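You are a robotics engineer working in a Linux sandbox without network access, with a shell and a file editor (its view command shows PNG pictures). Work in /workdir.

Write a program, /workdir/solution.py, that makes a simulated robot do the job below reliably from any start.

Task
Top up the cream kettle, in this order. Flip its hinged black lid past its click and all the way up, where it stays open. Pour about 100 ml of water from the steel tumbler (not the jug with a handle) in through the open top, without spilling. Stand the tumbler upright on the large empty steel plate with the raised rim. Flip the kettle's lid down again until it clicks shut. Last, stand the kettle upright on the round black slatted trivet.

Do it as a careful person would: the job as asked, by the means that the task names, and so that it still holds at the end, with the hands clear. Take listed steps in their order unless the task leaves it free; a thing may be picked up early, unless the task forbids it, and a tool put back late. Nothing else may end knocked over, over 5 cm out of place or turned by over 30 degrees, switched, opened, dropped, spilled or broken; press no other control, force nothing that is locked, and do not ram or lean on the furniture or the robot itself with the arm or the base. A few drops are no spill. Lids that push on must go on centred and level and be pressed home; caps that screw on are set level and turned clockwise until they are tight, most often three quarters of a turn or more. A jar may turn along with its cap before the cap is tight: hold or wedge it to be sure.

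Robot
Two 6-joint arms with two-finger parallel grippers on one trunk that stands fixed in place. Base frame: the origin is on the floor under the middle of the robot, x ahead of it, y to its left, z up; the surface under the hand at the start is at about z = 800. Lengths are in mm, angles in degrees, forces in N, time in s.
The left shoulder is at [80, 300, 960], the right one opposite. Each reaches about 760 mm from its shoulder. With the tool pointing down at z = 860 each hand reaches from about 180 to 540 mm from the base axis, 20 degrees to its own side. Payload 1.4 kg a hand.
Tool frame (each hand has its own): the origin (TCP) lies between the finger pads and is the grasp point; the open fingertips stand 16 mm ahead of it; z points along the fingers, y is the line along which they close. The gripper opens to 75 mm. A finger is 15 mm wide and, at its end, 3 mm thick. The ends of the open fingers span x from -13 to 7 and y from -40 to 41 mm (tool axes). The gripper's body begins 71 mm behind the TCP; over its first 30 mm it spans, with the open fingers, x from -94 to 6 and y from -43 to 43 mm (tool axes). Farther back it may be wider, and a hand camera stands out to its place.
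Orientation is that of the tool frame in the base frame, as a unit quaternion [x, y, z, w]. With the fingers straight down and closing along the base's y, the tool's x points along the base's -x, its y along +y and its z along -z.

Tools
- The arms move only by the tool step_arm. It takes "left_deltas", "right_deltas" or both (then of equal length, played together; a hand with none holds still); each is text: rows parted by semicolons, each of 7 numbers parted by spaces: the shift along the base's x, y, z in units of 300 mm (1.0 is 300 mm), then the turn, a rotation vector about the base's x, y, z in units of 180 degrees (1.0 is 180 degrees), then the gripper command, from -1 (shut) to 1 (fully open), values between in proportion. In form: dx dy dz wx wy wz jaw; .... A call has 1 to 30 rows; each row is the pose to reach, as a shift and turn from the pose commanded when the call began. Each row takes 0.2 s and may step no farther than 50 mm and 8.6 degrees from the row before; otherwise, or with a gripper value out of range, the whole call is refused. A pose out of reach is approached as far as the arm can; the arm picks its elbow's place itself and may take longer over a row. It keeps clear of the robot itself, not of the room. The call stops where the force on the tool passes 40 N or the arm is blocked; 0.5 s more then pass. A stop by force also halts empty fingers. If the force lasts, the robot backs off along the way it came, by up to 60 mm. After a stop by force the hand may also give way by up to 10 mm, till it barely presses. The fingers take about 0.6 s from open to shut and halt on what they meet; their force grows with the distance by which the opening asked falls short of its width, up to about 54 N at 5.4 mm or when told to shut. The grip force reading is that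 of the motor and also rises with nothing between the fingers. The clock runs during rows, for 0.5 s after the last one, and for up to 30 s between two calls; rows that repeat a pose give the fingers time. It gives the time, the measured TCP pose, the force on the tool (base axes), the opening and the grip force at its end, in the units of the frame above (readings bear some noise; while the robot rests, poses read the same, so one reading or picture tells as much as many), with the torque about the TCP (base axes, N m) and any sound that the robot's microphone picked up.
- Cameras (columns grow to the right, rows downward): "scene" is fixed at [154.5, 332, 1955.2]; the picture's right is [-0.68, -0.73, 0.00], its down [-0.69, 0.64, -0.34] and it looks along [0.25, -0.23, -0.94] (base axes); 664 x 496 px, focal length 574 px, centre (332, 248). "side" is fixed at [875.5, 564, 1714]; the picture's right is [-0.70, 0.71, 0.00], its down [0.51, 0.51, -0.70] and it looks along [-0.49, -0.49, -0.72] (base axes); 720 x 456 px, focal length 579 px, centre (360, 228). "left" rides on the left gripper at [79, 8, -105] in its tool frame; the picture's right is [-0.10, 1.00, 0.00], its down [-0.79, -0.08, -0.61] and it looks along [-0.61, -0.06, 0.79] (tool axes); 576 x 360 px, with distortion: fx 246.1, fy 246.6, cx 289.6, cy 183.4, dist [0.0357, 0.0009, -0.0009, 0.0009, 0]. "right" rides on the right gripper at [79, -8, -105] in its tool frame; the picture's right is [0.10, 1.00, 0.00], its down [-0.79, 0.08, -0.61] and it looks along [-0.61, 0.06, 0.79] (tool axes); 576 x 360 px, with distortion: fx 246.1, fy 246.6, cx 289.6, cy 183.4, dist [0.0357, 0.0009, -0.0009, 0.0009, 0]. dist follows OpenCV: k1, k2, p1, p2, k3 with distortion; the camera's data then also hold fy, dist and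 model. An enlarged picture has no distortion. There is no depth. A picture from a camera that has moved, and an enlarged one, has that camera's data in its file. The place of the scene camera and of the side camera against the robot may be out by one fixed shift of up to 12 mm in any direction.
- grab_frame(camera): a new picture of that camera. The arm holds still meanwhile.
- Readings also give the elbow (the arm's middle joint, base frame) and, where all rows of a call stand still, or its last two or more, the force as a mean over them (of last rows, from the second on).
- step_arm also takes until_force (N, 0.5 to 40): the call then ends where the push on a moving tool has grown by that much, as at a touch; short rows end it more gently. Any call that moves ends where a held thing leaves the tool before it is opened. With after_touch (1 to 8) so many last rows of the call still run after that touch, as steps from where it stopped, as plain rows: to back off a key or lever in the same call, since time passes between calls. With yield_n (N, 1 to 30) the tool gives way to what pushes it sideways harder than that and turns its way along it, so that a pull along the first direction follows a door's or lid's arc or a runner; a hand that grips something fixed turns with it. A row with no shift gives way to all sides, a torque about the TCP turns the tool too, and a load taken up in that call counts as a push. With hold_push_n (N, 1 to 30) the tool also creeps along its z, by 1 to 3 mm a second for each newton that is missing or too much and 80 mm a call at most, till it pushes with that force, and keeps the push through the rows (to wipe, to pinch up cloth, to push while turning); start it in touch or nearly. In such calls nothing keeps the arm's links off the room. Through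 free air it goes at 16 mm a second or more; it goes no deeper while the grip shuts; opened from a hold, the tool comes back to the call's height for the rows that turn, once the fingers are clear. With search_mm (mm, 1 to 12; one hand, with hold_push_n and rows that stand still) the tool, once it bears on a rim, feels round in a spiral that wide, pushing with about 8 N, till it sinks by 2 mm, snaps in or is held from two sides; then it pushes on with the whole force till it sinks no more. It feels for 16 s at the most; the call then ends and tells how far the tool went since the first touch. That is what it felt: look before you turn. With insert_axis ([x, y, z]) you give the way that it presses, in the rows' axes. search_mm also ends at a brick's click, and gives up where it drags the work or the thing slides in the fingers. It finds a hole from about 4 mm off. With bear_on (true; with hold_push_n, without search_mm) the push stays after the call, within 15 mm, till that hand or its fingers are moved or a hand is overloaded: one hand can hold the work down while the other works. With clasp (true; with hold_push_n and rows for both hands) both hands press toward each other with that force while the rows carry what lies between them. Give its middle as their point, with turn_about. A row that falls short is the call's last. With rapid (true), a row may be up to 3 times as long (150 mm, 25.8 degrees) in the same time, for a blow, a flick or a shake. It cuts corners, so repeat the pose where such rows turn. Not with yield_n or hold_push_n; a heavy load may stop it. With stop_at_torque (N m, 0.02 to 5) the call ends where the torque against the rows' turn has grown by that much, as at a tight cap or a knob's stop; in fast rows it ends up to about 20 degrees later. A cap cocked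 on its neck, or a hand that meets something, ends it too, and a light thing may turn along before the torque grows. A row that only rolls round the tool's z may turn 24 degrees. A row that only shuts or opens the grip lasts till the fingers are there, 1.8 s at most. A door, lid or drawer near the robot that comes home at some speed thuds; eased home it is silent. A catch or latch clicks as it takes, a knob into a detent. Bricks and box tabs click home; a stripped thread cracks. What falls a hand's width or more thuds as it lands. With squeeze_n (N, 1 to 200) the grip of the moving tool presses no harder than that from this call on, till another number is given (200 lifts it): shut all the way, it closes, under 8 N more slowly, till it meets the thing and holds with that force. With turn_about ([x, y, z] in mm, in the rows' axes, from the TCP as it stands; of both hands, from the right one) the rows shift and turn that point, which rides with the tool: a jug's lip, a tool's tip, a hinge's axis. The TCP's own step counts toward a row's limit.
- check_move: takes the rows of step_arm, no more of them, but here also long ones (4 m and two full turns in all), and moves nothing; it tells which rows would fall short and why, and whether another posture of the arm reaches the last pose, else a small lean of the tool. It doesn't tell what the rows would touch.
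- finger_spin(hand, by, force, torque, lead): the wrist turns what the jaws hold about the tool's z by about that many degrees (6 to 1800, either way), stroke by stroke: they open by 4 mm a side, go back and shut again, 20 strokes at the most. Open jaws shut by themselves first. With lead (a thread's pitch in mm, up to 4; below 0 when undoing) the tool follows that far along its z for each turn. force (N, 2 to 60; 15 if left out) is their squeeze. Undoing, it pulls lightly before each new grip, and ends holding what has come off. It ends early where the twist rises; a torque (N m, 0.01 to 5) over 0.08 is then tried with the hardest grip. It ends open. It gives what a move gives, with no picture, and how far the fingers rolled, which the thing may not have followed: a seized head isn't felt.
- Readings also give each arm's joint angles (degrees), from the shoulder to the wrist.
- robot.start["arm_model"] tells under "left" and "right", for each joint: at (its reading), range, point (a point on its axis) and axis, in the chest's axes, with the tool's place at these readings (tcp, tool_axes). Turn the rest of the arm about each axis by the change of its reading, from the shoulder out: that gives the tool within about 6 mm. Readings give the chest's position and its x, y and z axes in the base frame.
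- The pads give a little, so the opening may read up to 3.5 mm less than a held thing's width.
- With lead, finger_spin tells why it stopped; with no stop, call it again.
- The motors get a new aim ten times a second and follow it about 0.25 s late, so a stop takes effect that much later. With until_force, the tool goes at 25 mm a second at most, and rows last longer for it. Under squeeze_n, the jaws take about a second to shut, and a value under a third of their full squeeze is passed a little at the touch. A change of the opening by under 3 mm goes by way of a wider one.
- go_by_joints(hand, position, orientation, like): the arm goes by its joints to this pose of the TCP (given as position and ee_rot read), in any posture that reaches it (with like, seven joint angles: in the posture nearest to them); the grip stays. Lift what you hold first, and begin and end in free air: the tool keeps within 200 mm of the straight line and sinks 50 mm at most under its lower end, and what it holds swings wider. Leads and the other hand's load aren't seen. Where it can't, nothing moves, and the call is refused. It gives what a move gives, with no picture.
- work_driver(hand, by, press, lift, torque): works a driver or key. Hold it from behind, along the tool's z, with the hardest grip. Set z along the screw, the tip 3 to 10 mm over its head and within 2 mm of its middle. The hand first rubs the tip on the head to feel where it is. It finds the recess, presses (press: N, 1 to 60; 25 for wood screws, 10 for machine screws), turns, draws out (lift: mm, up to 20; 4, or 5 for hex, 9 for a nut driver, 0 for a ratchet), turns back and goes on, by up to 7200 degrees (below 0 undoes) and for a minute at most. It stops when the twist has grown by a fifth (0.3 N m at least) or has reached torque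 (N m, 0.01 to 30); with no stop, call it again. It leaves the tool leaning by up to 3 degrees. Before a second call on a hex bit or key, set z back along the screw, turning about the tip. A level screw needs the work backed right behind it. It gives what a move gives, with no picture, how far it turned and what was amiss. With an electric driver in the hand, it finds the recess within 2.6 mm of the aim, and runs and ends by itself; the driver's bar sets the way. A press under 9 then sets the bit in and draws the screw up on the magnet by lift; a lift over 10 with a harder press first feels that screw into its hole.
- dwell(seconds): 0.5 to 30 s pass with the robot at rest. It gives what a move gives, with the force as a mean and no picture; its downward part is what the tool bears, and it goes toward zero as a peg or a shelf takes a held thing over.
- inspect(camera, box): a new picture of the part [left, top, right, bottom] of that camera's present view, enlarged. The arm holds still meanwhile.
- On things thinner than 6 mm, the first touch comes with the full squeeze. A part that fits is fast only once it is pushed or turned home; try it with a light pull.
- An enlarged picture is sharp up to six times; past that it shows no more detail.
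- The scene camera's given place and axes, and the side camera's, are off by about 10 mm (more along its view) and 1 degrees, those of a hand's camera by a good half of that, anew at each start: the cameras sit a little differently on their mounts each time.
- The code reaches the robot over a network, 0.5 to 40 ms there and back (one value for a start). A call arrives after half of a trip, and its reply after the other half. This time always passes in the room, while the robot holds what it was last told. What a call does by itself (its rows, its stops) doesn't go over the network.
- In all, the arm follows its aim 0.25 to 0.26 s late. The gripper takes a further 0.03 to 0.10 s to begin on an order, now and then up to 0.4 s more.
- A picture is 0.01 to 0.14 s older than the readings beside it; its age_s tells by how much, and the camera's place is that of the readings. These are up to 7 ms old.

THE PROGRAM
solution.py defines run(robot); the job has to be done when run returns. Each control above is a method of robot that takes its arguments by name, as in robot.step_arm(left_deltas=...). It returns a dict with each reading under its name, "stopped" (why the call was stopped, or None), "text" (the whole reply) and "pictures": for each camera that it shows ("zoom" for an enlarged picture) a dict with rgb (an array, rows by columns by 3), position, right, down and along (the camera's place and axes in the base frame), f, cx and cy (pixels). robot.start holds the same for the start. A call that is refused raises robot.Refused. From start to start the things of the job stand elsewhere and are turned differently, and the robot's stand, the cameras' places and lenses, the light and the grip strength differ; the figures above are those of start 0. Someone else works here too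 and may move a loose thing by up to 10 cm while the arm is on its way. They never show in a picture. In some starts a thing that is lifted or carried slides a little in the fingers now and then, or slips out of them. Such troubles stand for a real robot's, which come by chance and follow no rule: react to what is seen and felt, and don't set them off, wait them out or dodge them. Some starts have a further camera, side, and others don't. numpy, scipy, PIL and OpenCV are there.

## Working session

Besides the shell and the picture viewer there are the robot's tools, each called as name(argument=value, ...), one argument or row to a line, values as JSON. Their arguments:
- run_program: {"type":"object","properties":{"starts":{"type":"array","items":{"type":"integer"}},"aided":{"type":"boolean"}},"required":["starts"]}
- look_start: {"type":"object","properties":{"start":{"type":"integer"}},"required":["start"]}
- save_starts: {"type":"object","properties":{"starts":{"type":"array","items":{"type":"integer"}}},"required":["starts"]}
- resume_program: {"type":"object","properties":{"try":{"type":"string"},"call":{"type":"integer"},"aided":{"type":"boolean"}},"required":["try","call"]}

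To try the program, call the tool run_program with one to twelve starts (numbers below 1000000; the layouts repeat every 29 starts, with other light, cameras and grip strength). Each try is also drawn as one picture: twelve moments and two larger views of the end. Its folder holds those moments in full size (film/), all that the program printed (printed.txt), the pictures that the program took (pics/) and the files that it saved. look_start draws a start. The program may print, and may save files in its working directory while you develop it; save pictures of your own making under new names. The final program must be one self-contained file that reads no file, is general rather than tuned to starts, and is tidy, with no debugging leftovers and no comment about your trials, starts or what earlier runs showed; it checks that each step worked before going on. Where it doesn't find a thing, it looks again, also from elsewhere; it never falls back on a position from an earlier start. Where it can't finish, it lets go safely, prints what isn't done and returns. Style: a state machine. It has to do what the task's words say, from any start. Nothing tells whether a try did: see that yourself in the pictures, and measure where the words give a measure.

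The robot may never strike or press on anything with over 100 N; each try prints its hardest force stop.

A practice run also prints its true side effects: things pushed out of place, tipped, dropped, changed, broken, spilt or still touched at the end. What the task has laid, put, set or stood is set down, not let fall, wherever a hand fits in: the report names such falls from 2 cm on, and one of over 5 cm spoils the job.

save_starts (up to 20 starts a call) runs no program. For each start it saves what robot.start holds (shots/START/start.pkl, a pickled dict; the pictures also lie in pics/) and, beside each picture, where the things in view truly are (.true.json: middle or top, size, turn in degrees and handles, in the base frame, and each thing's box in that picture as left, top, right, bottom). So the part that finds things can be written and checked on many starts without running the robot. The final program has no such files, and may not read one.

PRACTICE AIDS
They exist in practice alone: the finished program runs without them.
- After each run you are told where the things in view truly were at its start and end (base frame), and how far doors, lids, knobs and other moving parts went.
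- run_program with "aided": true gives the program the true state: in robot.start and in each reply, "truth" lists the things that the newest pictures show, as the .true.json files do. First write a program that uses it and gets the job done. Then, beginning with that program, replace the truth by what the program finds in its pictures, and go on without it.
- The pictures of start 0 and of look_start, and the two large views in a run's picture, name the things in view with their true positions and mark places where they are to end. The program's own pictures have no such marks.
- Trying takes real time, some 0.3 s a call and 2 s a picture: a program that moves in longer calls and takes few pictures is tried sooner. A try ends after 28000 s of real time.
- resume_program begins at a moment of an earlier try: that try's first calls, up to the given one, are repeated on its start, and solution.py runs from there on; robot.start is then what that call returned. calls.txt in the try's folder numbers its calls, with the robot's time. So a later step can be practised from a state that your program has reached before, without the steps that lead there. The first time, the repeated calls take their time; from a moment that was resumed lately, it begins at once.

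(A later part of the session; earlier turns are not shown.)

```bash
cd /workdir; cat src/a_head.py src/e_arm.py src/f_room.py
```

```text
"""Top up the kettle: open its lid, pour from the tumbler, put the tumbler on the plate,
shut the lid and stand the kettle on the trivet.

Things are found by fitting the outlines of their shapes to edges in the pictures. Moves are
planned on the arm's joints against those shapes. Lengths are in mm, angles in degrees.
"""
import copy
from dataclasses import dataclass, replace
from itertools import product

import cv2
import numpy as np
from scipy import ndimage
from scipy.optimize import least_squares
from scipy.spatial import cKDTree
from scipy.spatial.transform import Rotation

X, Y, Z = np.eye(3)
COUNTER = 800.0


class Trouble(Exception):
    """A step did not work out."""


class Moved(Trouble):
    """A thing is no longer where it was seen."""


class OutOfReach(Trouble):
    """No arm has room for a step as things stand."""


# ---------------------------------------------------------------- geometry

def rot(vector):
    return Rotation.from_rotvec(np.asarray(vector, float), degrees=True).as_matrix()


def turn_of(matrix):
    return Rotation.from_matrix(matrix).as_rotvec(degrees=True)


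def heading(angle):
    return np.array([np.cos(np.radians(angle)), np.sin(np.radians(angle)), 0.0])


def bearing(vector):
    return np.degrees(np.arctan2(vector[1], vector[0]))


def wrap(angle):
    return (angle + 180.0) % 360.0 - 180.0


def length(vector):
    return np.linalg.norm(vector, axis=-1)


def unit(vector):
    return vector / np.maximum(length(vector), 1e-9)[..., None]


class Pose:
    """A rigid placement; calling it carries points from its own frame to the outer one."""

    def __init__(self, p=(0.0, 0.0, 0.0), R=np.eye(3)):
        self.p, self.R = np.array(p, float), R

    def __call__(self, points):
        return np.asarray(points, float) @ self.R.T + self.p

    def __matmul__(self, other):
        return Pose(self(other.p), self.R @ other.R)

    def inverse(self):
        return Pose(-self.p @ self.R, self.R.T)

    def shifted(self, shift):
        return Pose(self.p + shift, self.R)

    def turned(self, turn, about=None):
        about = self.p if about is None else about
        R = rot(turn)
        return Pose(about + R @ (self.p - about), R @ self.R)

    def nudged(self, change):
        return self.shifted(change[:3]).turned(change[3:6])

    def toward(self, other, share):
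        return Pose(self.p + share * (other.p - self.p),
                    rot(share * turn_of(other.R @ self.R.T)) @ self.R)

    @property
    def yaw(self):
        return bearing(self.R[:, 0])

    @property
    def tilt(self):
        return np.degrees(np.arccos(np.clip(self.R[2, 2], -1.0, 1.0)))


def standing(x, y, yaw=0.0, z=COUNTER):
    return Pose((x, y, z), rot(yaw * Z))


def slid(pose, change):
    """A standing pose after a shift along x and y and a turn about z."""
    return pose.shifted((change[0], change[1], 0.0)).turned(change[2] * Z)


def grid(half, step):
    """Level shifts that fill a square."""
    ticks = np.arange(-half, half + step / 2, step)
    return np.array([(x, y, 0.0) for x in ticks for y in ticks])


# ---------------------------------------------------------------- arms

JOINT_RANGE = np.array([(-140, 140), (-88, 118), (25, 175), (-88, 88), (-88, 88), (-118, 118)], float)
STIFFNESS = np.radians([80e3, 80e3, 80e3, 10e3, 10e3, 10e3])    # N mm to the degree
FRICTION = np.array([0.12, 0.25, 0.35, 0.32, 0.17, 0.17])       # degrees by which a joint trails
LOAD_FRICTION = 0.06
FINGER_CLOUD = cloud(skin(finger_shape()), 9)


def tool(azimuth, pitch, roll=0.0):
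    """Axes of a hand that points along an azimuth and so far below level."""
    return rot(azimuth * Z) @ rot((90 + pitch) * Y) @ rot(roll * Z)


def backed(pose, distance):
    return pose.shifted(-distance * pose.R[:, 2])


def span(a, b):
    """Length of a move, with a turn counted as the way that a point 300 mm out goes."""
    return max(length(b.p - a.p), 5.3 * length(turn_of(b.R @ a.R.T)))


def steps_between(a, b, longest):
    count = int(span(a, b) / longest) + 1
    return [a.toward(b, (k + 1) / count) for k in range(count)]


def string_of_balls(a, b, radius, count):
    return np.insert(np.linspace(a, b, count), 3, radius, 1)


@dataclass
class Load:
    """What a hand holds: its pose and its centre of mass in the tool frame, and the gap it leaves."""
    name: str
    pose: Pose
    centre: np.ndarray
    gap: float
    weight: float = 0.0


class Arm:
    """One arm. Its poses are true ones: readings corrected by joint offsets and a small shift."""

    def __init__(self, robot, name):
        self.robot, self.name = robot, name
        self.side = 1.0 if name == "left" else -1.0
        self.base = np.array([60.0, 300.0 * self.side, 960.0])
        self.park = Pose((245.0, 300.0 * self.side, 1080.0), tool(0, 40))
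        self.error = self.offsets = np.zeros(9)
        self.lean = np.zeros(6)
        self.load = None
        self.mount = None
        self.jaw = 75.0
        self.read(robot.start)
        self.first_reading = self.reading
        self.aim = self.reading         # where the hand is meant to be
        self.command = self.reading     # the order for that, from which the next rows count
        self.sent = self.reading        # what the robot has been told in all, corrections included

    def holding(self, load):
        """This arm as it would be with a load, for planning."""
        other = copy.copy(self)
        other.load, other.gap = load, load.gap
        return other

    def read(self, reply):
        self.reading = Pose(reply[self.name + "_position"],
                            Rotation.from_quat(reply[self.name + "_ee_rot"]).as_matrix())
        self.q = self.solve(self.reading)
        self.gap = reply[self.name + "_finger_gap"]

    def solve(self, pose):
        wrist = pose.p - 166.3 * pose.R[:, 2] - 44 * pose.R[:, 0] - self.base
        swing = np.arctan2(wrist[1], wrist[0])
        c, s = np.cos(swing), np.sin(swing)
        R = np.array([[c, s, 0], [-s, c, 0], [0, 0, 1]]) @ pose.R
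        pitch = np.arctan2(-R[2, 2], R[0, 2]) + np.pi / 2
        out, up = np.hypot(wrist[0], wrist[1]) - 20 - 74 * np.sin(pitch), wrist[2] - 74 * np.cos(pitch)
        bend = np.arccos(np.clip((out ** 2 + up ** 2 - 264 ** 2 - 252.2 ** 2) / (2 * 264 * 252.2), -1, 1))
        shoulder = np.arctan2(out, up) - np.arctan2(252.2 * np.sin(bend), 264 + 252.2 * np.cos(bend))
        elbow = bend + np.radians(13.76)
        return np.degrees([swing, shoulder, elbow, pitch - shoulder - elbow,
                           -np.arcsin(np.clip(R[1, 2], -1, 1)), np.arctan2(R[1, 0], R[1, 1])])

    def chain(self, q):
        """Places and axes of the joints, and the pose of the tool."""
        out, across = heading(q[0]), heading(q[0] + 90)
        pitches = np.radians([q[1], q[1] + q[2] - 13.76, q[1] + q[2] + q[3]])[:, None]
        links = np.sin(pitches) * out + np.cos(pitches) * Z
        places = np.cumsum([self.base, 20 * out, 264 * links[0], 252.2 * links[1], 74 * links[2], 0 * Z], 0)
        wrist = np.array([np.cross(across, links[2]), across, links[2]]).T
        R = wrist @ rot(q[4] * X) @ rot(q[5] * Z)
        axes = np.array([Z, across, across, across, wrist[:, 0], R[:, 2]])
        return places, axes, Pose(places[5] + 166.3 * R[:, 2] + 44 * R[:, 0], R)

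    def true_pose(self, q, error):
        return self.chain(q + error[:6])[2].shifted(error[6:])

    @property
    def pose(self):
        return self.true_pose(self.q, self.error)

    def joints(self, pose):
        return self.solve(pose.shifted(-self.error[6:])) - self.error[:6]

    def sag(self, q, weight):
        """How far the joints give under the load."""
        if not weight:
            return np.zeros(6)
        places, axes, hand = self.chain(q)
        return weight * np.cross(axes, hand(self.load.centre) - places)[:, 2] / STIFFNESS

    def margin(self, pose):
        """Degrees left to the nearest joint limit."""
        q = self.joints(pose)
        ends = np.array([q, q + self.sag(q, self.load.weight if self.load else 0)])
        return min((ends - JOINT_RANGE[:, 0]).min(), (JOINT_RANGE[:, 1] - ends).min())

    def balls(self, pose):
        """Balls that wrap the arm, the gripper's body and the camera, without the fingers."""
        places, axes, _ = self.chain(self.solve(pose))
        return np.vstack([
            string_of_balls(places[1], places[2], 45, 7), string_of_balls(places[2], places[3], 40, 8),
            string_of_balls(places[3], places[4], 40, 3),
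            string_of_balls(places[4], places[4] - 60 * axes[4], 42, 3),
            string_of_balls(places[4], pose((-44, 0, -105)), 40, 3),
            string_of_balls(pose((-72, -35, -80)), pose((-16, -35, -80)), 26, 3),
            string_of_balls(pose((-72, 35, -80)), pose((-16, 35, -80)), 26, 3),
            string_of_balls(pose((5, 0, -125)), pose((65, 8 * self.side, -112)), 12, 5),
            [[*pose((84, 8 * self.side, -112)), 22]]])

    def order_for(self, q, weight):
        """The pose to command so that the soft joints come to rest at q."""
        sag = self.sag(q, weight)
        return self.chain(q + sag + self.lean * (FRICTION + LOAD_FRICTION * np.abs(sag)))[2]

    def follow(self, poses, speed=140.0, weight=None, touching=False):
        """Go smoothly through poses. Gives the sounds heard.

        In free air a move begins from where the hand is, so that errors do not add up. In touch
        it begins from the last aim, so that forces do not add up.
        """
        borne = self.load.weight if self.load else 0.0
        weight = borne if weight is None else weight
        if not touching:
            self.aim, self.command = self.pose, self.order_for(self.q, borne)
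        way = sum(span(a, b) for a, b in zip([self.aim, *poses], poses))
        orders = self.leg(poses, int(max(way / (0.2 * speed), abs(weight - borne))) + 2, weight)
        return self.send(orders + orders[-1:])

    def leg(self, poses, rows, weight):
        """Orders that lead the aim through poses in so many rows, while the weight borne changes evenly."""
        borne = self.load.weight if self.load else 0.0
        poses = [self.aim, *poses]
        marks = np.cumsum([0.0] + [span(a, b) + 1e-6 for a, b in zip(poses, poses[1:])])
        q = self.joints(self.aim)
        orders = [self.order_for(q, borne)]
        for time in np.arange(1, rows + 1) / rows:
            place = np.interp(marks[-1] * time ** 2 * (3 - 2 * time), marks, range(len(poses)))
            k = min(int(place), len(poses) - 2)
            before, q = q, self.joints(poses[k].toward(poses[k + 1], place - k))
            self.lean = np.clip(self.lean + (q - before) / 0.15, -1, 1)
            orders += steps_between(orders[-1], self.order_for(q, borne + time * (weight - borne)), 44)
        self.aim = poses[-1]
        if self.load:
            self.load.weight = weight
        return orders[1:]

    def send(self, orders, **options):
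        heard = ""
        for first in range(0, len(orders), 30):
            part = orders[first:first + 30]
            rows = [(*(pose.p - self.command.p) / 300, *turn_of(pose.R @ self.command.R.T) / 180,
                     self.jaw / 37.5 - 1) for pose in part]
            text = ";".join(" ".join(f"{value:.6f}" for value in row) for row in rows)
            reply = self.robot.step_arm(**{self.name + "_deltas": text}, **options)
            self.read(reply)
            self.sent = self.sent.nudged(np.array(rows[-1][:6]) * np.repeat((300, 180), 3))
            self.command = part[-1]
            heard += str(reply.get("heard", ""))
            note_move(self, reply)  #D
            if reply["stopped"]:
                self.aim, self.command, self.sent = self.pose, self.reading, self.reading
                raise Trouble(f"the {self.name} arm was stopped: {reply['stopped']}")
        return heard

    def settle(self, pose, within=2.0, tries=3):
        """Correct the hand's pose in free air till it is near enough."""
        for _ in range(tries):
            if length(self.pose.p - pose.p) < within and span(self.pose, pose) < 2.5 * within:
                return
            self.follow([pose], speed=50)

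    def creep(self, start, goal, shares=(0.4, 0.75, 1.0), speed=50.0):
        """Go along a line in legs, each of which makes up for the error of the one before."""
        for share in shares:
            self.follow([start.toward(goal, share)], speed)

    def relax(self):
        """Stop pushing, pulling and bearing: command the pose in which the hand is."""
        self.command, self.lean = self.sent, np.zeros(6)
        self.send(steps_between(self.sent, self.reading, 12))
        self.aim = self.true_pose(self.solve(self.command), self.error)
        if self.load:
            self.load.weight = 0.0

    def set_jaw(self, gap, squeeze=200):
        self.jaw = gap
        self.send([self.command] * 3, squeeze_n=squeeze)


# ---------------------------------------------------------------- what is where

TREES = {name: cKDTree(cloud(shape, 5)) for name, shape in {**SHAPES, "lid": LID}.items()}
CARRIED = {"tumbler": cloud(SHAPES["tumbler"], 14), "kettle": cloud(SHAPES["kettle"], 24)}
JUTTING = cloud(HANDLE + SWITCH, 10)
BASES = {"tumbler": ("plate", PLATE_FLOOR), "kettle": ("trivet", TRIVET_TOP)}


class Room:
    """The known places of the things, and the free space that they leave to the arms."""

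    def __init__(self, arms):
        self.arms = arms
        self.poses = {}
        self.lid = 0.0

    def imagined(self, kettle=None, lid=None):
        """This room with the kettle or its lid elsewhere, for planning."""
        other = copy.copy(self)
        other.poses = {**self.poses, "kettle": kettle or self.poses["kettle"]}
        other.lid = self.lid if lid is None else lid
        return other

    def shape(self, name):
        return kettle_shape(self.lid) if name == "kettle" else SHAPES[name]

    def placed(self, name):
        for arm in self.arms:
            if arm.load and arm.load.name == name:
                return self.shape(name).placed(arm.pose @ arm.load.pose)
        return self.shape(name).placed(self.poses[name])

    def resting(self, name, pose):
        """A thing's pose, set upright on what lies under it."""
        base, height = BASES.get(name, (None, 0.0))
        on_base = base in self.poses and length((pose.p - self.poses[base].p)[:2]) < 75
        return standing(pose.p[0], pose.p[1], pose.yaw, COUNTER + height * on_base)

    def apart(self, name, other):
        return length((self.poses[name].p - self.poses[other].p)[:2])

    def bears(self, base, within=75.0):
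        """Whether the plate or the trivet has its thing standing on it, so near to its middle."""
        return any(base == under and {name, base} <= self.poses.keys() and self.apart(name, base) < within
                   for name, (under, _) in BASES.items())

    def distance(self, name, balls):
        pose = self.poses["kettle"] @ lid_pose(self.lid) if name == "lid" else self.poses[name]
        return (TREES[name].query(pose.inverse()(balls[:, :3]), distance_upper_bound=95)[0] - balls[:, 3]).min()

    def clearance(self, arm, pose, touch=(), gap=None):
        """Free space round an arm and its load; fingers and load may meet what touch names."""
        gap = arm.gap if gap is None else gap
        tips = [(FINGER_CLOUD + gap / 2 * Y) * (1, side, 1) for side in (1, -1)]
        if arm.load:
            tips.append(arm.load.pose(CARRIED[arm.load.name]))
        body = arm.balls(pose)
        whole = np.vstack([body, np.insert(pose(np.vstack(tips)), 3, 0.0, 1)])
        names = [name for name in self.poses if not (arm.load and arm.load.name == name)]
        names += ["lid"] * ("kettle" in names)
        gaps = [self.distance(name, body if name in touch else whole) for name in names
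                if not (name == "tumbler" and name in touch)]
        if "counter" not in touch:
            gaps.append((whole[:, 2] - whole[:, 3]).min() - COUNTER)
        for other in self.arms:
            if other.name != arm.name:
                balls = other.balls(other.pose)
                balls = np.vstack([balls, [*other.pose((-30, 0, -30)), 65]])
                gaps.append((length(whole[:, None, :3] - balls[:, :3]) - whole[:, 3:] - balls[:, 3]).min() - 15)
        return min(min(gaps), 50.0)

    def route(self, arm, goal, start=None):
        """Waypoints to a goal that keep clear of things and keep a load upright."""
        start = start or arm.pose
        ends = [(pose, self.clearance(arm, pose) - 3, min(arm.margin(pose) - 1, 3)) for pose in (start, goal)]
        floor = min(start.p[2], goal.p[2])

        def passable(a, b, wanted):
            poses = steps_between(a, b, 25)
            return (all(arm.margin(pose) > min(end[2] for end in ends) for pose in poses)
                    and all(self.clearance(arm, pose) > min(wanted, *(room + 0.15 * length(pose.p - end.p)
                                                                      for end, room, _ in ends))
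                            for pose in poses[::3] + poses))

        detours = []
        for share, rise, pull, swing in product((0.5, 0.15, 0.85, 0.0, 1.0), (0, 50, 110, 180, 260),
                                                (0, 70, 150, -70), (0, 35, -35)):
            via = start.toward(goal, share)
            via = via.shifted(rise * Z - pull * heading(bearing(via.p - arm.base))).turned(swing * Z)
            detours.append([via, goal])
        if not arm.load:
            joints = np.linspace(arm.solve(start), arm.solve(goal), 7)[1:-1]
            for rise in (0, 60, 130):
                detours.append([arm.chain(q)[2].shifted(rise * Z) for q in joints] + [goal])
            for back, rise in product((0, 60), (0, 60, 150)):
                detours.append([backed(start, back).shifted(rise * Z), arm.park,
                                backed(goal, back).shifted(rise * Z), goal])
        detours = [way for way in detours if min(pose.p[2] for pose in way) >= floor - 1]
        detours.sort(key=lambda way: sum(span(a, b) + length(b.p - a.p) for a, b in zip([start] + way, way)))
        for wanted in (35, 20):
            for way in detours:
                if all(passable(a, b, wanted) for a, b in zip([start] + way, way)):
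                    return way
        raise Trouble(f"the {arm.name} arm has no free way")
```

```bash
cd /workdir; cat src/g_plans.py src/i_eyes.py
```

```text
# ---------------------------------------------------------------- choosing grips

LID_SWING = 92.0        # the soft wrist has to be led past the lid's stop
CARRY_HEIGHT = 48.0
KETTLE_WEIGHT = 15.0    # with the joints' friction under it
PINCH_COSTS = {45: 0.0, 39: 35.0, 33: 90.0}     # by pitch: a flat pinch reaches farther but holds worse


@dataclass
class Check:
    """A pose that an arm has to reach, the clearance that is ample there, and what it may touch."""
    room: Room
    arm: Arm
    pose: Pose
    ample: float
    touch: tuple = ()
    gap: float = None

    def margin(self):
        return self.arm.margin(self.pose)

    def clearance(self):
        return self.room.clearance(self.arm, self.pose, self.touch, self.gap)


@dataclass
class Grasp:
    """How an arm takes hold of a thing: from near, opened to gap, it goes to pose and shuts to one of the widths."""
    arm: Arm
    name: str
    near: Pose
    pose: Pose
    gap: float
    widths: tuple

    def checks(self, room, ample, touch):
        return [Check(room, self.arm, pose, ample, touch, self.gap) for pose in (self.pose, self.near)]

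    def holds(self):
        return self.widths[0] < self.arm.gap < self.widths[1]


def shortage(value, ample):
    return 100.0 * max(1 - value / ample, 0.0) ** 2


def best_plan(options, what, ample_margin=25.0):
    """Of options (cost, checks, plan) the one with the most room to spare, as (cost, plan)."""
    ranked = [(cost + shortage(min(check.margin() for check in checks), ample_margin), checks, plan)
              for cost, checks, plan in options if all(check.margin() > 3 for check in checks)]
    least, best = np.inf, None
    for cost, checks, plan in sorted(ranked, key=lambda option: option[0]):
        worst = 0.0
        for check in checks:
            if cost + worst >= least:
                break
            lack = shortage(check.clearance(), check.ample)
            worst = max(worst, lack if lack < 60 else np.inf)
        if cost + worst < least:
            least, best = cost + worst, plan
            best_plan.kept = what, least, checks  #D
    if best is None:
        raise OutOfReach(f"no way was found to {what}")
    return least, best


def cost_of(planner, *arguments):
    try:
        return planner(*arguments)[0]
    except OutOfReach:
        return np.inf


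def azimuths(arm, point, step=10):
    """Directions from which an arm may come at a point, each with how far it is from straight."""
    return [(bearing(point - arm.base) + aside, abs(aside)) for aside in range(-80, 81, step)]


def knob_grasp(arm, kettle, azimuth, pitch, angle=0.0):
    """The grasp of the knob at a lid angle; azimuth and pitch are those over the lid."""
    lid = kettle @ lid_pose(angle)
    pose = lid @ Pose(KNOB, tool(azimuth, pitch)) @ Pose((4, 0, -4))
    return Grasp(arm, "kettle", backed(pose, 52).shifted(20 * lid.R[:, 2]), pose, 56.0, (16, 29))


def plan_lid(room, first, last):
    """Grasps of the knob along the lid's swing between two angles. It may swivel between the pads."""
    kettle = room.poses["kettle"]
    angles = np.linspace(first, last, 13)
    rooms = [room.imagined(lid=angle) for angle in angles[::4]]

    def swing(arm, azimuth, pitches, angles):
        return [knob_grasp(arm, kettle, azimuth - kettle.yaw, np.interp(angle, (0, LID_OPEN), pitches), angle)
                for angle in angles]

    def options():
        for arm in room.arms:
            for (azimuth, aside), shut, raised in product(azimuths(arm, kettle.p), (28, 38, 50), (38, 50, 65)):
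                way = swing(arm, azimuth, (shut, raised), angles[::4])
                checks = [check for grasp, trial in zip(way, rooms) for check in grasp.checks(trial, 18, ("lid",))]
                yield 0.05 * aside + 0.3 * abs(shut - 38) + 0.4 * abs(raised - shut), checks, (arm, azimuth, (shut, raised))

    cost, plan = best_plan(options(), "swing the lid")
    return cost, swing(*plan, angles)


def sweep_cost(room, turn):
    """How near the handle and the switch come to other things when the kettle is turned on the spot."""
    kettle, cost = room.poses["kettle"], 0.06 * abs(turn)
    poses = [kettle.turned(angle * Z) for angle in np.linspace(0, turn, int(abs(turn) / 6) + 2)]
    for name, price in (("tumbler", np.inf), ("plate", np.inf), ("trivet", 25.0)):
        gaps = [room.distance(name, np.insert(pose(JUTTING), 3, 0.0, 1)) for pose in poses]
        if min(gaps) < min(12.0, gaps[0] - 2):
            cost += price
    return cost + 8.0 * any(15 < pose.yaw < 60 for pose in poses)


def plan_turn(room, turn):
    """Grasps of the knob that turn the kettle on the spot, by as much of a turn as one stroke gives."""
    kettle = room.poses["kettle"]

    def options():
        fewest = int(abs(turn) / 105) + 1
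        for strokes in (fewest, fewest + 1, fewest + 3):
            rooms = [room.imagined(kettle.turned(angle * Z)) for angle in np.linspace(0, turn / strokes, 5)]
            for arm in room.arms:
                for (azimuth, aside), pitch in product(azimuths(arm, kettle.p, 20), (40, 52)):
                    way = [knob_grasp(arm, trial.poses["kettle"], azimuth - kettle.yaw - turn / strokes / 2, pitch)
                           for trial in rooms]
                    checks = [check for grasp, trial in zip(way, rooms) for check in grasp.checks(trial, 18, ("lid",))]
                    yield 20.0 * (strokes - fewest) + 0.05 * aside + 0.3 * (pitch - 40), checks, way

    return best_plan(options(), "turn the kettle")


def rim_grasp(arm, pose):
    return Grasp(arm, "tumbler", pose.shifted(50 * Z - 8 * heading(bearing(pose.R[:, 2]))), pose, 36.0, (1.5, 15))


def rim_pinch(arm, azimuth, pitch):
    """A hand that pinches the tumbler's wall on the arm's own side, in the tumbler's frame.

    The rim is wider than the jaws open, so the tumbler cannot be held firmly round its body.
    The flatter and deeper the pinch, the more it squeezes the curved wall out of the fingers.
    """
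    height, roll = 104.0 - 0.46 * pitch, 22.0 - 0.25 * pitch
    return Pose(R=rot(azimuth * Z)) @ Pose((1.0, 33.0 * arm.side, height), rot(-roll * arm.side * X) @ tool(0, pitch))


def tumbler_load(arm, pitch, weight=0.0):
    held = rim_pinch(arm, 0, pitch).shifted(2 * Z).inverse()
    return Load("tumbler", held, held(38 * Z), 9.0, weight)


def plan_tumbler(room, arm, foot, pitch):
    """The azimuth from which an arm takes the tumbler from a place, or sets it down there."""
    def options():
        for azimuth, aside in azimuths(arm, foot, 8):
            grasp = rim_grasp(arm, rim_pinch(arm, azimuth, pitch).shifted(foot))
            checks = grasp.checks(room, 30, ("tumbler", "plate", "counter"))
            yield 0.1 * aside + 0.3 * max(abs(azimuth) - 40, 0), checks, azimuth

    return best_plan(options(), "reach the tumbler's place")


def pouring(kettle, load, azimuth, direction, rise, forward, tilt):
    """The hand that tilts the tumbler toward a direction, with its lip over the kettle's mouth.

    The lip is raised by rise, and kept off the lid by being so far forward, toward the spout.
    """
    height = MOUTH + rise + np.interp(tilt, (0, 25, 45, 70, 90), (96, 85, 40, 14, 5))
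    lip = kettle((-forward, 0, height)) - 15 * heading(direction)
    upright = Pose(lip - TUMBLER_HEIGHT * Z - LIP_RADIUS * heading(direction), rot(azimuth * Z))
    return upright.turned(tilt * heading(direction + 90), lip) @ load.pose.inverse()


def plan_pour(room, arm):
    """Azimuth, direction, rise and forward for pouring."""
    kettle = room.poses["kettle"]

    def options():
        for (azimuth, aside), way, rise, forward in product(azimuths(arm, kettle.p), range(90, 166, 15),
                                                            (22, 37), (5, 18)):
            plan = azimuth, azimuth - way * arm.side, rise, forward
            checks = [Check(room, arm, pouring(kettle, arm.load, *plan, tilt), 27) for tilt in (30, 70, 55, 42)]
            yield 0.05 * aside + 0.2 * abs(way - 105) + 0.4 * (rise - 22) + 0.3 * (forward - 5), checks, plan

    return best_plan(options(), "pour")


def plan_pinch(room, arm, to_pour=True):
    """The pitch of the pinch with which an arm takes the tumbler, pours and reaches the plate, as (cost, pitch)."""
    least, best = np.inf, None
    for pitch, cost in PINCH_COSTS.items():
        steps = [(plan_pour, room, arm.holding(tumbler_load(arm, pitch, 2.4)))] * to_pour
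        steps += [(plan_tumbler, room, arm, room.poses[name].p, pitch) for name in ("tumbler", "plate")]
        for step in steps:
            if cost < least:
                cost += cost_of(*step)
        if cost < least:
            least, best = cost, pitch
    if best is None:
        raise OutOfReach("no way was found to handle the tumbler")
    return least, best


def handle_grasp(arm, pose):
    return Grasp(arm, "kettle", backed(pose, 70).turned(8 * arm.side * Z), pose, 60.0, (19, 31))


def bar_grip(arm, azimuth):
    """A level hand with one pad flat on the handle's sloping top bar and one under it, in the kettle's frame.

    Held anywhere else, the full kettle twists between the pads.
    """
    return Pose(TOP_BAR, tool(-azimuth * arm.side, 0, 94 * arm.side)) @ Pose((-6, 0, 17))


def kettle_load(held, weight):
    return Load("kettle", held, held(CENTRE_OF_MASS), 25.0, weight)


def raised(spot):
    return Pose((*spot.p[:2], COUNTER + CARRY_HEIGHT), spot.R)


def plan_carry(room, foot):
    """The grasp that carries the kettle to a place, and the kettle's pose there. The less the arm sags, the better."""
    kettle = room.poses["kettle"]
    upright = room.resting("kettle", kettle)

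    def sag(arm, pose):
        q = arm.joints(pose)
        return length(arm.true_pose(q + arm.sag(q, KETTLE_WEIGHT), arm.error).p - pose.p)

    def options():
        for arm, azimuth, turn in product(room.arms, (112, 118, 124), range(-30, 31, 5)):
            grip = bar_grip(arm, azimuth)
            spot = Pose(foot, upright.R).turned((bearing(foot - arm.base) - bearing(kettle.p - arm.base) + turn) * Z)
            take, leave = handle_grasp(arm, kettle @ grip), handle_grasp(arm, spot @ grip)
            laden = arm.holding(kettle_load(grip.inverse(), KETTLE_WEIGHT))
            checks = (take.checks(room, 12, ("kettle", "lid")) + leave.checks(room.imagined(spot), 12, ("kettle", "lid"))
                      + [Check(room, laden, raised(upright).toward(raised(spot), share) @ grip, 15) for share in (0, 0.5, 1)])
            yield 0.5 * (sag(laden, take.pose) + sag(laden, leave.pose)) + 0.7 * abs(azimuth - 118), checks, (take, spot)

    return best_plan(options(), "carry the kettle", 14.0)


def work_cost(room, arm):
    """How tight it is to work the lid, and for an arm to take the tumbler and pour."""
    try:
        return plan_pinch(room.imagined(lid=LID_OPEN), arm)[0] + plan_lid(room, 0, LID_SWING)[0]
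    except OutOfReach:
        return np.inf


def best_turn(room, cost, step):
    """The turn of the kettle on the spot that gives the least cost(room), as (cost, turn)."""
    kettle, best = room.poses["kettle"], (cost(room), 0)
    if kettle.tilt > UPRIGHT and best[0] < np.inf:
        return best
    for turn in range(step, 360, step):
        price, turn = min((20.0 + sweep_cost(room, way), way) for way in (turn, turn - 360))
        if price < best[0]:
            best = min(best, (price + cost(room.imagined(kettle.turned(turn * Z))), turn), key=lambda way: way[0])
    return best


def better_place(room, arm):
    """A free place for the kettle, a little nearer to an arm, where the work is least tight, as (cost, place)."""
    kettle = room.poses["kettle"]
    front = min(pose.p[0] for name, pose in room.poses.items() if name != "tumbler")
    places = []
    for back, aside in product((0, 50), (0, 50, 100)):
        foot = np.array([max(kettle.p[0] - back, front), kettle.p[1] + aside * arm.side, COUNTER])
        trial = room.imagined(Pose(foot, kettle.R))
        if all(trial.apart("kettle", name) > least for name, least in (("tumbler", 150), ("plate", 230), ("trivet", 200))):
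            yaws = range(-120, 121, 30)
            places.append((min(work_cost(trial.imagined(standing(*foot[:2], yaw)), arm) for yaw in yaws), *foot))
    least, *foot = min(places, default=(np.inf,))
    return least, np.array(foot)


@dataclass
class Finding:
    """A thing's pose (and lid angle) in a view, the share of its outline in view, and of that the share on edges."""
    view: View
    pose: Pose
    lid: float
    share: float
    support: float


class Eyes:
    """Keeps the room's picture of the things, and the arms' errors, true to what the cameras show."""

    SURE = 0.5      # share of an outline that lies on edges when the thing is really there

    def __init__(self, robot, room):
        self.robot, self.room = robot, room
        self.frames = {name: View(picture) for name, picture in robot.start["pictures"].items()}
        self.scene = self.frames["scene"].pose
        self.usual = dict.fromkeys(SHAPES, 0.0)     # the support that each thing had when first found

    def picture(self, camera, pose, points=None, balls=()):
        """A new view from a camera that stands at pose, enlarged round some points."""
        frame = self.frames[camera].from_pose(pose)
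        if points is None:
            return View(self.robot.grab_frame(camera=camera)["pictures"][camera], balls).from_pose(pose)
        uv = np.clip(frame.project(points), 0, frame.size)
        pad = 25 * frame.scale(points.mean(0))
        half = np.clip(((np.ptp(uv, axis=0) / 2 + pad) / frame.size).max(), 1 / 12, 1 / 2) * frame.size
        middle = np.clip((uv.min(0) + uv.max(0)) / 2, half, frame.size - half)
        corners = [int(round(value)) for value in (*(middle - half), *(middle + half))]
        return View(self.robot.inspect(camera=camera, box=corners)["pictures"]["zoom"], balls).from_pose(pose)

    def look(self, points=None, arm=None):
        """A view from overhead, or from an arm's camera."""
        balls = np.vstack([other.balls(other.pose) for other in self.room.arms if other is not arm]) + (0, 0, 0, 6)
        if arm:
            return self.picture(arm.name, arm.pose @ arm.mount, points, balls)
        return self.picture("scene", self.scene, points, balls)

    def cover(self, *names):
        """All that may hide the things named."""
        room = self.room
        return joined([(fingers(arm.gap) + PALM).placed(arm.pose) for arm in room.arms]
                      + [room.placed(name) for name in room.poses if name not in names])

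    def survey(self):
        """Find all things, and the overhead camera's true pose from them and the robot's own stand."""
        given, spread = self.frames["scene"].pose, [3, 3, 3, 0.6, 0.6, 0.6]
        wide = self.look().from_pose(given)
        error, _ = fit(lambda x: [(wide.from_pose(given.nudged(x)), STAND, None)],
                       [0, 0, 0, *aim_error(wide, STAND, None, 24)], spread, (12, 8, 5, 3), np.zeros(6), 800)
        self.scene = given.nudged(error)
        self.room.poses.clear()
        findings = {name: self.find(name, wide=wide.from_pose(self.scene)) for name in SHAPES}
        views = {name: finding.view for name, finding in findings.items() if finding}
        found = dict(self.room.poses)
        parts = {name: (self.room.shape(name), self.cover(name)) for name in views}

        def poses(x):
            return {name: slid(found[name], x[6 + 3 * k:]) for k, name in enumerate(views)}

        def scene(x):
            camera = given.nudged(x)
            return [(wide.from_pose(camera), STAND, None)] + [
                (views[name].from_pose(camera), parts[name][0].placed(pose), parts[name][1])
                for name, pose in poses(x).items()]

        x, support = fit(scene, [*error] + [0, 0, 0] * len(views), spread + [20, 20, 5] * len(views),
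                         (3, 2, 1.5, 1, 1), np.zeros(6 + 3 * len(views)), 800)
        self.scene = given.nudged(x)
        self.room.poses.update(poses(x))
        self.usual.update(zip(views, support[1:]))
        note("survey", x[:6], support * 100); [note_pose("  ", n, p) for n, p in self.room.poses.items()]  #D

    def measure(self, name, pose, arm=None, any_turn=False):
        """Fit a standing thing near a pose."""
        shape, cover, lid = self.room.shape(name), self.cover(name), self.room.lid
        pose = self.room.resting(name, pose)
        view = self.look(pose(KETTLE_BOUNDS if name == "kettle" else shape.points), arm)
        if name == "kettle":
            pose, support, lid = fit_kettle(view, pose, lid, cover, any_turn)
            shape = kettle_shape(lid)
        else:
            pose, support = fit_standing(view, shape, pose, cover)
        placed = shape.placed(pose)
        share = len(Outline(view, placed, 200, cover)) / max(len(Outline(view.unhidden(), placed, 200, border=-1000)), 1)
        note_pose("measure", name, pose, "lid", lid, "sup", support, "share", share); note_fit(name, [(view, placed, cover)])  #D
        return Finding(view, pose, lid, share, support)

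    def accept(self, name, finding):
        self.room.poses[name], self.room.lid = finding.pose, finding.lid
        return finding

    def convincing(self, name, finding, share_of_usual=0.75):
        return finding.support > max(self.SURE, share_of_usual * self.usual[name])

    def find(self, name, arm=None, wide=None):
        """Search for a thing all over a view."""
        for score, pose in candidates(wide or self.look(arm=arm), name, self.room.shape(name), self.cover(name))[:3]:
            note("candidate", name, score)  #D
            finding = self.measure(name, pose, arm, any_turn=True)
            if self.convincing(name, finding) and finding.share > 0.25:
                return self.accept(name, finding)
        return None

    def check(self, name):
        """See whether a thing is where it was, else search for it. Tells whether its place is known."""
        if name not in self.room.poses:
            return bool(self.find(name))
        here = self.measure(name, self.room.poses[name])
        if here.share < 0.4:
            return here.support > self.SURE or bool(self.find(name)) or self.room.bears(name)
        if self.convincing(name, here, 0.9):
            return bool(self.accept(name, here))
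        return bool(self.find(name) or here.support > self.SURE and self.accept(name, here))

    def confirm(self, name):
        """Make sure, as far as it shows from overhead, that a thing has not been moved."""
        pose = self.room.poses[name]
        here = self.measure(name, pose)
        turned = name == "kettle" and (abs(wrap(here.pose.yaw - pose.yaw)) > 5
                                       or here.share > 0.7 and abs(here.lid - self.room.lid) > 15)
        if here.share > 0.2 and (turned or length(here.pose.p - pose.p) > 6 or not self.convincing(name, here, 0.65)):
            raise Moved(f"the {name} has been moved")

    def water(self, least_clearness):
        """Millilitres in the standing tumbler, or None if the water's edge does not show so clearly."""
        pose = self.room.poses["tumbler"]
        level, clearness = water_level(self.look(pose(SHAPES["tumbler"].points)), pose)
        note("water", level, clearness, water_volume(level))  #D
        return water_volume(level) if clearness > least_clearness else None

    def weak_side(self):
        """The sum of the directions in which the trivet lacks a foot on the counter."""
        pose = self.room.poses["trivet"]
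        view = self.look(pose(circles([(125, 0)])[0]))
        return sum(hanging_feet(view, pose, self.room.placed("kettle")), 0 * Z)

    def calibrate_mount(self, arm):
        """Find where a hand's camera sits, from the outlines of the fingers."""
        given = arm.first_reading.inverse() @ self.frames[arm.name].pose
        shots = []
        for gap in (20, 75):
            arm.set_jaw(gap)
            tips = fingers(75).points
            shots.append((self.picture(arm.name, given, tips[tips[:, 2] > -40]), fingers(arm.gap), PALM))
        arm.mount = self.fit_mount(given, shots)

    def fit_mount(self, given, shots):
        def scene(x):
            return [(view.from_pose(given.nudged(x)), shape, cover) for view, shape, cover in shots]

        x, support = fit(scene, [*-best_shift(shots, 28), 0, 0, 0], [4] * 3 + [0.2] * 3,
                         (4, 3, 2, 1.5, 1, 0.7, 0.5), np.zeros(6))
        note("mount", x, support * 100); note_fit("mount", scene(x)[1:])  #D
        if support.min() < self.SURE:
            raise Trouble("a hand's camera does not show the fingers clearly")
        return given.nudged(x)

    def camera_pose(self, arm, view):
        """Where a hand's camera stood, from the things in its view, and the support for that."""
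        hand = (fingers(arm.gap) + PALM).placed(arm.mount.inverse())
        things = joined(self.room.placed(name) for name in self.room.poses)

        def scene(change):
            camera = view.pose.nudged(change)
            return [(view.from_pose(camera), things, hand.placed(camera))]

        turn = aim_error(view, self.room.placed("kettle"), hand.placed(view.pose), 42)
        turn, _ = fit(lambda x: scene(np.append(np.zeros(3), x)), turn, (4, 4, 4), (12, 9, 6), np.zeros(3), 2000)
        change, support = fit(scene, [0, 0, 0, *turn], [5] * 3 + [4] * 3, (8, 6, 4, 3, 2, 2), np.zeros(6), 2000)
        note("camera", arm.name, change, support * 100); note_fit("camera", scene(change))  #D
        return view.pose.nudged(change), support[0]

    def calibrate_joints(self, arm, sightings):
        """Find an arm's joint offsets from its camera's true poses; a sighting is (joints, pose)."""
        target = self.room.poses["kettle"](100 * Z)

        def misses(error):
            rows = [error[:6] / 3, error[6:] / 2]
            for q, seen in sightings:
                camera = arm.true_pose(q, error) @ arm.mount
                rows += [turn_of(camera.R @ seen.R.T) / 0.5, (camera.inverse()(target) - seen.inverse()(target)) / 2]
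            return np.concatenate(rows)

        arm.error = arm.offsets = least_squares(misses, np.zeros(9), loss="soft_l1").x
        note("offsets", arm.name, arm.error, "rest", np.abs(misses(arm.error)[9:].reshape(-1, 6)).max(0) * [.5, .5, .5, 2, 2, 2])  #D

    def sight(self, arm, name):
        """Trim an arm's error by a close look at the thing that it is about to take."""
        shape, cover = self.room.placed(name), self.cover(name)
        view = self.look(shape.points, arm)
        shift, support = fit(lambda x: [(view, shape.placed(Pose(x)), cover)], best_shift([(view, shape, cover)], 18),
                             (1.5, 1.5, 1.5), (2.5, 1.5, 1.2, 1), np.zeros(3), 700)
        note("sight", arm.name, name, shift, support * 100); note_fit("sight", [(view, shape.placed(Pose(shift)), cover)])  #D
        if support[0] < 0.45:
            raise Moved(f"the {name} is not where it was")
        arm.error = arm.error - np.append(np.zeros(6), shift)

    def see_tumbler(self, arm, pinched):
        """Find how the tumbler lies in the hand. Tells by how many mm or degrees it has slid from a fresh pinch."""
        pose, slide, support = fit_pinched(self.picture(arm.name, arm.mount), pinched, fingers(arm.gap) + PALM)
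        note_pose("see_load", "tumbler", arm.pose @ pose, "slide", slide, "sup", support, "gap", arm.gap)  #D
        if support < self.SURE:
            return np.inf
        arm.load.pose = pose
        return slide
```

run_program(
  starts=[1,5,10,20,27,8],
  aided=true,
)

```text
start 1: the program ran to its end; ended at 289 s after 156 calls; force stops 0; side effects: none; picture: runs/035_start1/film.png
truly, at the start (base frame, mm): kettle lid middle [621.0, -83.0, 999.0], turned to -0.0 degrees (shut 0.0, open 82.0); steel tumbler middle [572.0, 65.0, 848.0], turned 28.0 degrees; kettle middle [620.0, -111.0, 898.0], turned -90.0 degrees; rimmed steel plate middle [543.0, 335.0, 811.0], turned 174.0 degrees; trivet middle [580.0, -310.0, 809.0], turned -90.0 degrees; kettle switch middle [523.0, -135.0, 822.0], turned to -0.0 degrees (shut 0.0, open 14.0); kitchen scale tare button middle [729.0, -370.0, 819.0], slid to -0.0 (shut 0.0, open 2.0); spoon middle [732.0, 245.0, 809.0], turned -88.0 degrees; noodle saucepan middle [799.0, 332.0, 846.0], turned -87.0 degrees; kitchen scale middle [815.0, -315.0, 809.0], turned -90.0 degrees; school tiffin box lid middle [785.0, 75.0, 852.0], turned -90.0 degrees
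truly, at the end (base frame, mm): kettle lid middle [576.0, -307.0, 1017.0], turned to -0.0 degrees (shut 0.0, open 82.0); steel tumbler middle [547.0, 329.0, 852.0], turned 55.0 degrees; kettle middle [584.0, -334.0, 916.0], turned -72.0 degrees; rimmed steel plate middle [543.0, 335.0, 811.0], turned 173.0 degrees; trivet middle [580.0, -310.0, 809.0], turned -90.0 degrees; kettle switch middle [500.0, -387.0, 840.0], turned to 0.0 degrees (shut 0.0, open 14.0)
truly, parts that move: kettle lid turns from 0 (shut) to 82 (open) degrees: -0 at the start, -0 to 82 on the way, -0 at the end; kettle switch turns from 0 (shut) to 14 (open) degrees: -0 at the start, -0 to -0 on the way, 0 at the end; kitchen scale tare button slides from 0 (shut) to 2 (open) mm: -0 at the start, -0 to -0 on the way, -0 at the end; blender speed dial turns from 0 (shut) to 120 (open) degrees: 0 at the start, 0 to 0 on the way, 0 at the end; blender drive turns from 0 (shut) to 180 (open) degrees: 0 at the start, 0 to 0 on the way, 0 at the end; top drawer slides from 0 (shut) to 475 (open) mm: 0 at the start, 0 to 0 on the way, 0 at the end
The kettle is topped up and stands on the trivet; the tumbler stands on the plate.

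start 5: the program ran to its end; ended at 355 s after 182 calls; force stops 0; side effects: none; picture: runs/035_start5/film.png
truly, at the start (base frame, mm): kettle lid middle [549.0, -128.0, 999.0], turned to -0.0 degrees (shut 0.0, open 82.0); steel tumbler middle [496.0, 65.0, 848.0], turned -20.0 degrees; kettle middle [521.0, -124.0, 898.0], turned 172.0 degrees; rimmed steel plate middle [499.0, 311.0, 811.0], turned 7.0 degrees; trivet middle [487.0, -334.0, 809.0], turned 89.0 degrees; kitchen scale tare button middle [679.0, -370.0, 819.0], slid to -0.0 (shut 0.0, open 2.0); kettle switch middle [510.0, -25.0, 822.0], turned to -0.0 degrees (shut 0.0, open 14.0); spoon middle [682.0, 245.0, 809.0], turned -88.0 degrees; noodle saucepan middle [749.0, 332.0, 846.0], turned -87.0 degrees; kitchen scale middle [765.0, -315.0, 809.0], turned -90.0 degrees; school tiffin box lid middle [735.0, 75.0, 852.0], turned -90.0 degrees; school tiffin box middle [735.0, 75.0, 828.0], turned -90.0 degrees; fork middle [798.0, 215.0, 811.0], turned -90.0 degrees; checked dish cloth middle [764.0, -107.0, 802.0], its own corners [[660.0, -5.0, 804.0], [662.0, -211.0, 801.0], [869.0, -207.0, 801.0], [865.0, -5.0, 801.0]], 100% lying open
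truly, at the end (base frame, mm): kettle lid middle [483.0, -329.0, 1017.0], turned to -0.0 degrees (shut 0.0, open 82.0); steel tumbler middle [501.0, 307.0, 852.0], turned 11.0 degrees; kettle middle [486.0, -356.0, 916.0], turned -83.0 degrees; rimmed steel plate middle [499.0, 311.0, 811.0], turned 7.0 degrees; trivet middle [487.0, -334.0, 809.0], turned 89.0 degrees; kettle switch middle [393.0, -392.0, 840.0], turned to 0.0 degrees (shut 0.0, open 14.0)
truly, parts that move: kettle lid turns from 0 (shut) to 82 (open) degrees: -0 at the start, -0 to 82 on the way, -0 at the end; kitchen scale tare button slides from 0 (shut) to 2 (open) mm: -0 at the start, -0 to -0 on the way, -0 at the end; kettle switch turns from 0 (shut) to 14 (open) degrees: -0 at the start, -0 to -0 on the way, 0 at the end; blender speed dial turns from 0 (shut) to 120 (open) degrees: 0 at the start, 0 to 0 on the way, 0 at the end; blender drive turns from 0 (shut) to 180 (open) degrees: 0 at the start, 0 to 0 on the way, 0 at the end
shut_lid: the kettle is not where it was
The kettle is topped up and stands on the trivet; the tumbler stands on the plate.

start 10: the program ran to its end; ended at 339 s after 190 calls; force stops 0; side effects: none; picture: runs/035_start10/film.png
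truly, at the start (base frame, mm): kettle lid middle [621.0, -33.0, 999.0], turned to -0.0 degrees (shut 0.0, open 82.0); steel tumbler middle [495.0, 165.0, 848.0], turned -67.0 degrees; kettle middle [620.0, -61.0, 898.0], turned -90.0 degrees; rimmed steel plate middle [569.0, 346.0, 811.0], turned -93.0 degrees; trivet middle [541.0, -294.0, 809.0], turned -95.0 degrees; kettle switch middle [523.0, -85.0, 822.0], turned to -0.0 degrees (shut 0.0, open 14.0); kitchen scale tare button middle [729.0, -320.0, 819.0], slid to -0.0 (shut 0.0, open 2.0); spoon middle [732.0, 295.0, 809.0], turned -88.0 degrees; noodle saucepan middle [799.0, 382.0, 846.0], turned -87.0 degrees; kitchen scale middle [815.0, -265.0, 809.0], turned -90.0 degrees; school tiffin box lid middle [785.0, 125.0, 852.0], turned -90.0 degrees; school tiffin box middle [785.0, 125.0, 828.0], turned -90.0 degrees
truly, at the end (base frame, mm): kettle lid middle [543.0, -265.0, 1017.0], turned to -0.0 degrees (shut 0.0, open 82.0); steel tumbler middle [571.0, 340.0, 852.0], turned -32.0 degrees; kettle middle [549.0, -292.0, 916.0], turned -75.0 degrees; rimmed steel plate middle [569.0, 346.0, 811.0], turned -93.0 degrees; trivet middle [541.0, -294.0, 809.0], turned -95.0 degrees; kettle switch middle [462.0, -340.0, 840.0], turned to 0.0 degrees (shut 0.0, open 14.0)
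truly, parts that move: kettle lid turns from 0 (shut) to 82 (open) degrees: -0 at the start, -0 to 82 on the way, -0 at the end; kettle switch turns from 0 (shut) to 14 (open) degrees: -0 at the start, -0 to -0 on the way, 0 at the end; kitchen scale tare button slides from 0 (shut) to 2 (open) mm: -0 at the start, -0 to -0 on the way, -0 at the end; blender speed dial turns from 0 (shut) to 120 (open) degrees: 0 at the start, 0 to 0 on the way, 0 at the end
take_tumbler: the left arm was stopped: stopped in row 8 (left hand): the held thing left the tool; the commanded pose is now the measured one
The kettle is topped up and stands on the trivet; the tumbler stands on the plate.

start 20: the program ran to its end; ended at 522 s after 258 calls; force stops 0; side effects: none; picture: runs/035_start20/film.png
truly, at the start (base frame, mm): kettle lid middle [571.0, -155.0, 999.0], turned to -0.0 degrees (shut 0.0, open 82.0); steel tumbler middle [655.0, 63.0, 848.0], turned -115.0 degrees; kettle middle [565.0, -127.0, 898.0], turned 102.0 degrees; rimmed steel plate middle [582.0, 258.0, 811.0], turned -79.0 degrees; trivet middle [630.0, -360.0, 809.0], turned -90.0 degrees; kettle switch middle [655.0, -84.0, 822.0], turned to -0.0 degrees (shut 0.0, open 14.0); kitchen scale tare button middle [779.0, -420.0, 819.0], slid to -0.0 (shut 0.0, open 2.0); spoon middle [782.0, 195.0, 809.0], turned -88.0 degrees
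truly, at the end (base frame, mm): kettle lid middle [575.0, -167.0, 1056.0], turned to 81.9 degrees (shut 0.0, open 82.0); steel tumbler middle [579.0, 256.0, 852.0], turned -93.0 degrees; kettle middle [572.0, -145.0, 898.0], turned -85.0 degrees; rimmed steel plate middle [582.0, 258.0, 811.0], turned -79.0 degrees; trivet middle [630.0, -360.0, 809.0], turned -90.0 degrees; kettle switch middle [478.0, -177.0, 822.0], turned to 0.0 degrees (shut 0.0, open 14.0)
truly, parts that move: kettle lid turns from 0 (shut) to 82 (open) degrees: -0 at the start, -0 to 82 on the way, 81.9 at the end; kettle switch turns from 0 (shut) to 14 (open) degrees: -0 at the start, -0 to -0 on the way, 0 at the end; kitchen scale tare button slides from 0 (shut) to 2 (open) mm: -0 at the start, -0 to -0 on the way, -0 at the end; blender speed dial turns from 0 (shut) to 120 (open) degrees: 0 at the start, 0 to 0 on the way, 0 at the end
shut_lid: the kettle is not where it was
shut_lid: the kettle is not where it was
shut_lid: the kettle is not where it was
shut_lid: the kettle is not where it was
shut_lid: the kettle is not where it was
shut_lid: the kettle is not where it was
shut_lid: the kettle is not where it was
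shut_lid: the kettle is not where it was
shut_lid: the kettle is not where it was
shut_lid: the kettle is not where it was
shut_lid: the kettle is not where it was
Not done: shut the lid; stand the kettle on the trivet

start 27: the program ran to its end; ended at 410 s after 207 calls; force stops 0; side effects: none; picture: runs/035_start27/film.png
truly, at the start (base frame, mm): kettle lid middle [531.0, -103.0, 999.0], turned to -0.0 degrees (shut 0.0, open 82.0); steel tumbler middle [516.0, 119.0, 848.0], turned 55.0 degrees; kettle middle [534.0, -75.0, 898.0], turned 84.0 degrees; rimmed steel plate middle [565.0, 338.0, 811.0], turned -87.0 degrees; trivet middle [558.0, -338.0, 809.0], turned 78.0 degrees; kettle switch middle [633.0, -61.0, 822.0], turned to -0.0 degrees (shut 0.0, open 14.0); kitchen scale tare button middle [729.0, -370.0, 819.0], slid to -0.0 (shut 0.0, open 2.0); spoon middle [732.0, 245.0, 809.0], turned -88.0 degrees; noodle saucepan middle [799.0, 332.0, 846.0], turned -87.0 degrees; kitchen scale middle [815.0, -315.0, 809.0], turned -90.0 degrees
truly, at the end (base frame, mm): kettle lid middle [549.0, -312.0, 1017.0], turned to -0.0 degrees (shut 0.0, open 82.0); steel tumbler middle [561.0, 335.0, 852.0], turned 84.0 degrees; kettle middle [558.0, -338.0, 916.0], turned -70.0 degrees; rimmed steel plate middle [565.0, 338.0, 811.0], turned -87.0 degrees; trivet middle [558.0, -338.0, 809.0], turned 78.0 degrees; kettle switch middle [475.0, -393.0, 840.0], turned to 0.0 degrees (shut 0.0, open 14.0)
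truly, parts that move: kettle lid turns from 0 (shut) to 82 (open) degrees: -0 at the start, -0 to 82 on the way, -0 at the end; kettle switch turns from 0 (shut) to 14 (open) degrees: -0 at the start, -0 to -0 on the way, 0 at the end; kitchen scale tare button slides from 0 (shut) to 2 (open) mm: -0 at the start, -0 to -0 on the way, -0 at the end; blender speed dial turns from 0 (shut) to 120 (open) degrees: 0 at the start, 0 to 0 on the way, 0 at the end; blender drive turns from 0 (shut) to 180 (open) degrees: 0 at the start, 0 to 0 on the way, 0 at the end
The kettle is topped up and stands on the trivet; the tumbler stands on the plate.

start 8: the program ran to its end; ended at 609 s after 319 calls; force stops 0; side effects: none; picture: runs/035_start8/film.png
truly, at the start (base frame, mm): kettle lid middle [515.0, -101.0, 999.0], turned to -0.0 degrees (shut 0.0, open 82.0); steel tumbler middle [520.0, 111.0, 848.0], turned -91.0 degrees; kettle middle [524.0, -74.0, 898.0], turned 72.0 degrees; rimmed steel plate middle [467.0, 322.0, 811.0], turned 0.0 degrees; trivet middle [470.0, -345.0, 809.0], turned -5.0 degrees; kitchen scale tare button middle [679.0, -370.0, 819.0], slid to -0.0 (shut 0.0, open 2.0); spoon middle [682.0, 245.0, 809.0], turned -88.0 degrees; kettle switch middle [623.0, -80.0, 822.0], turned to -0.0 degrees (shut 0.0, open 14.0); noodle saucepan middle [749.0, 332.0, 846.0], turned -87.0 degrees; kitchen scale middle [765.0, -315.0, 809.0], turned -90.0 degrees; school tiffin box lid middle [735.0, 75.0, 852.0], turned -90.0 degrees; school tiffin box middle [735.0, 75.0, 828.0], turned -90.0 degrees; checked dish cloth middle [764.0, -107.0, 802.0], its own corners [[660.0, -5.0, 804.0], [662.0, -211.0, 801.0], [869.0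, -207.0, 801.0], [865.0, -5.0, 801.0]], 100% lying open; fork middle [798.0, 215.0, 811.0], turned -90.0 degrees
truly, at the end (base frame, mm): kettle lid middle [469.0, -318.0, 1017.0], turned to -0.0 degrees (shut 0.0, open 82.0); steel tumbler middle [465.0, 322.0, 852.0], turned -58.0 degrees; kettle middle [480.0, -343.0, 916.0], turned -66.0 degrees; rimmed steel plate middle [467.0, 322.0, 811.0], turned 0.0 degrees; trivet middle [470.0, -345.0, 809.0], turned -5.0 degrees; kettle switch middle [401.0, -404.0, 840.0], turned to 0.0 degrees (shut 0.0, open 14.0)
truly, parts that move: kettle lid turns from 0 (shut) to 82 (open) degrees: -0 at the start, -0 to 82 on the way, -0 at the end; kitchen scale tare button slides from 0 (shut) to 2 (open) mm: -0 at the start, -0 to -0 on the way, -0 at the end; kettle switch turns from 0 (shut) to 14 (open) degrees: -0 at the start, -0 to -0 on the way, 0 at the end; blender speed dial turns from 0 (shut) to 120 (open) degrees: 0 at the start, 0 to 0 on the way, 0 at the end
pour: the left arm was stopped: stopped in row 9 (left hand): the held thing left the tool; the commanded pose is now the measured one
The kettle is topped up and stands on the trivet; the tumbler stands on the plate.
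```

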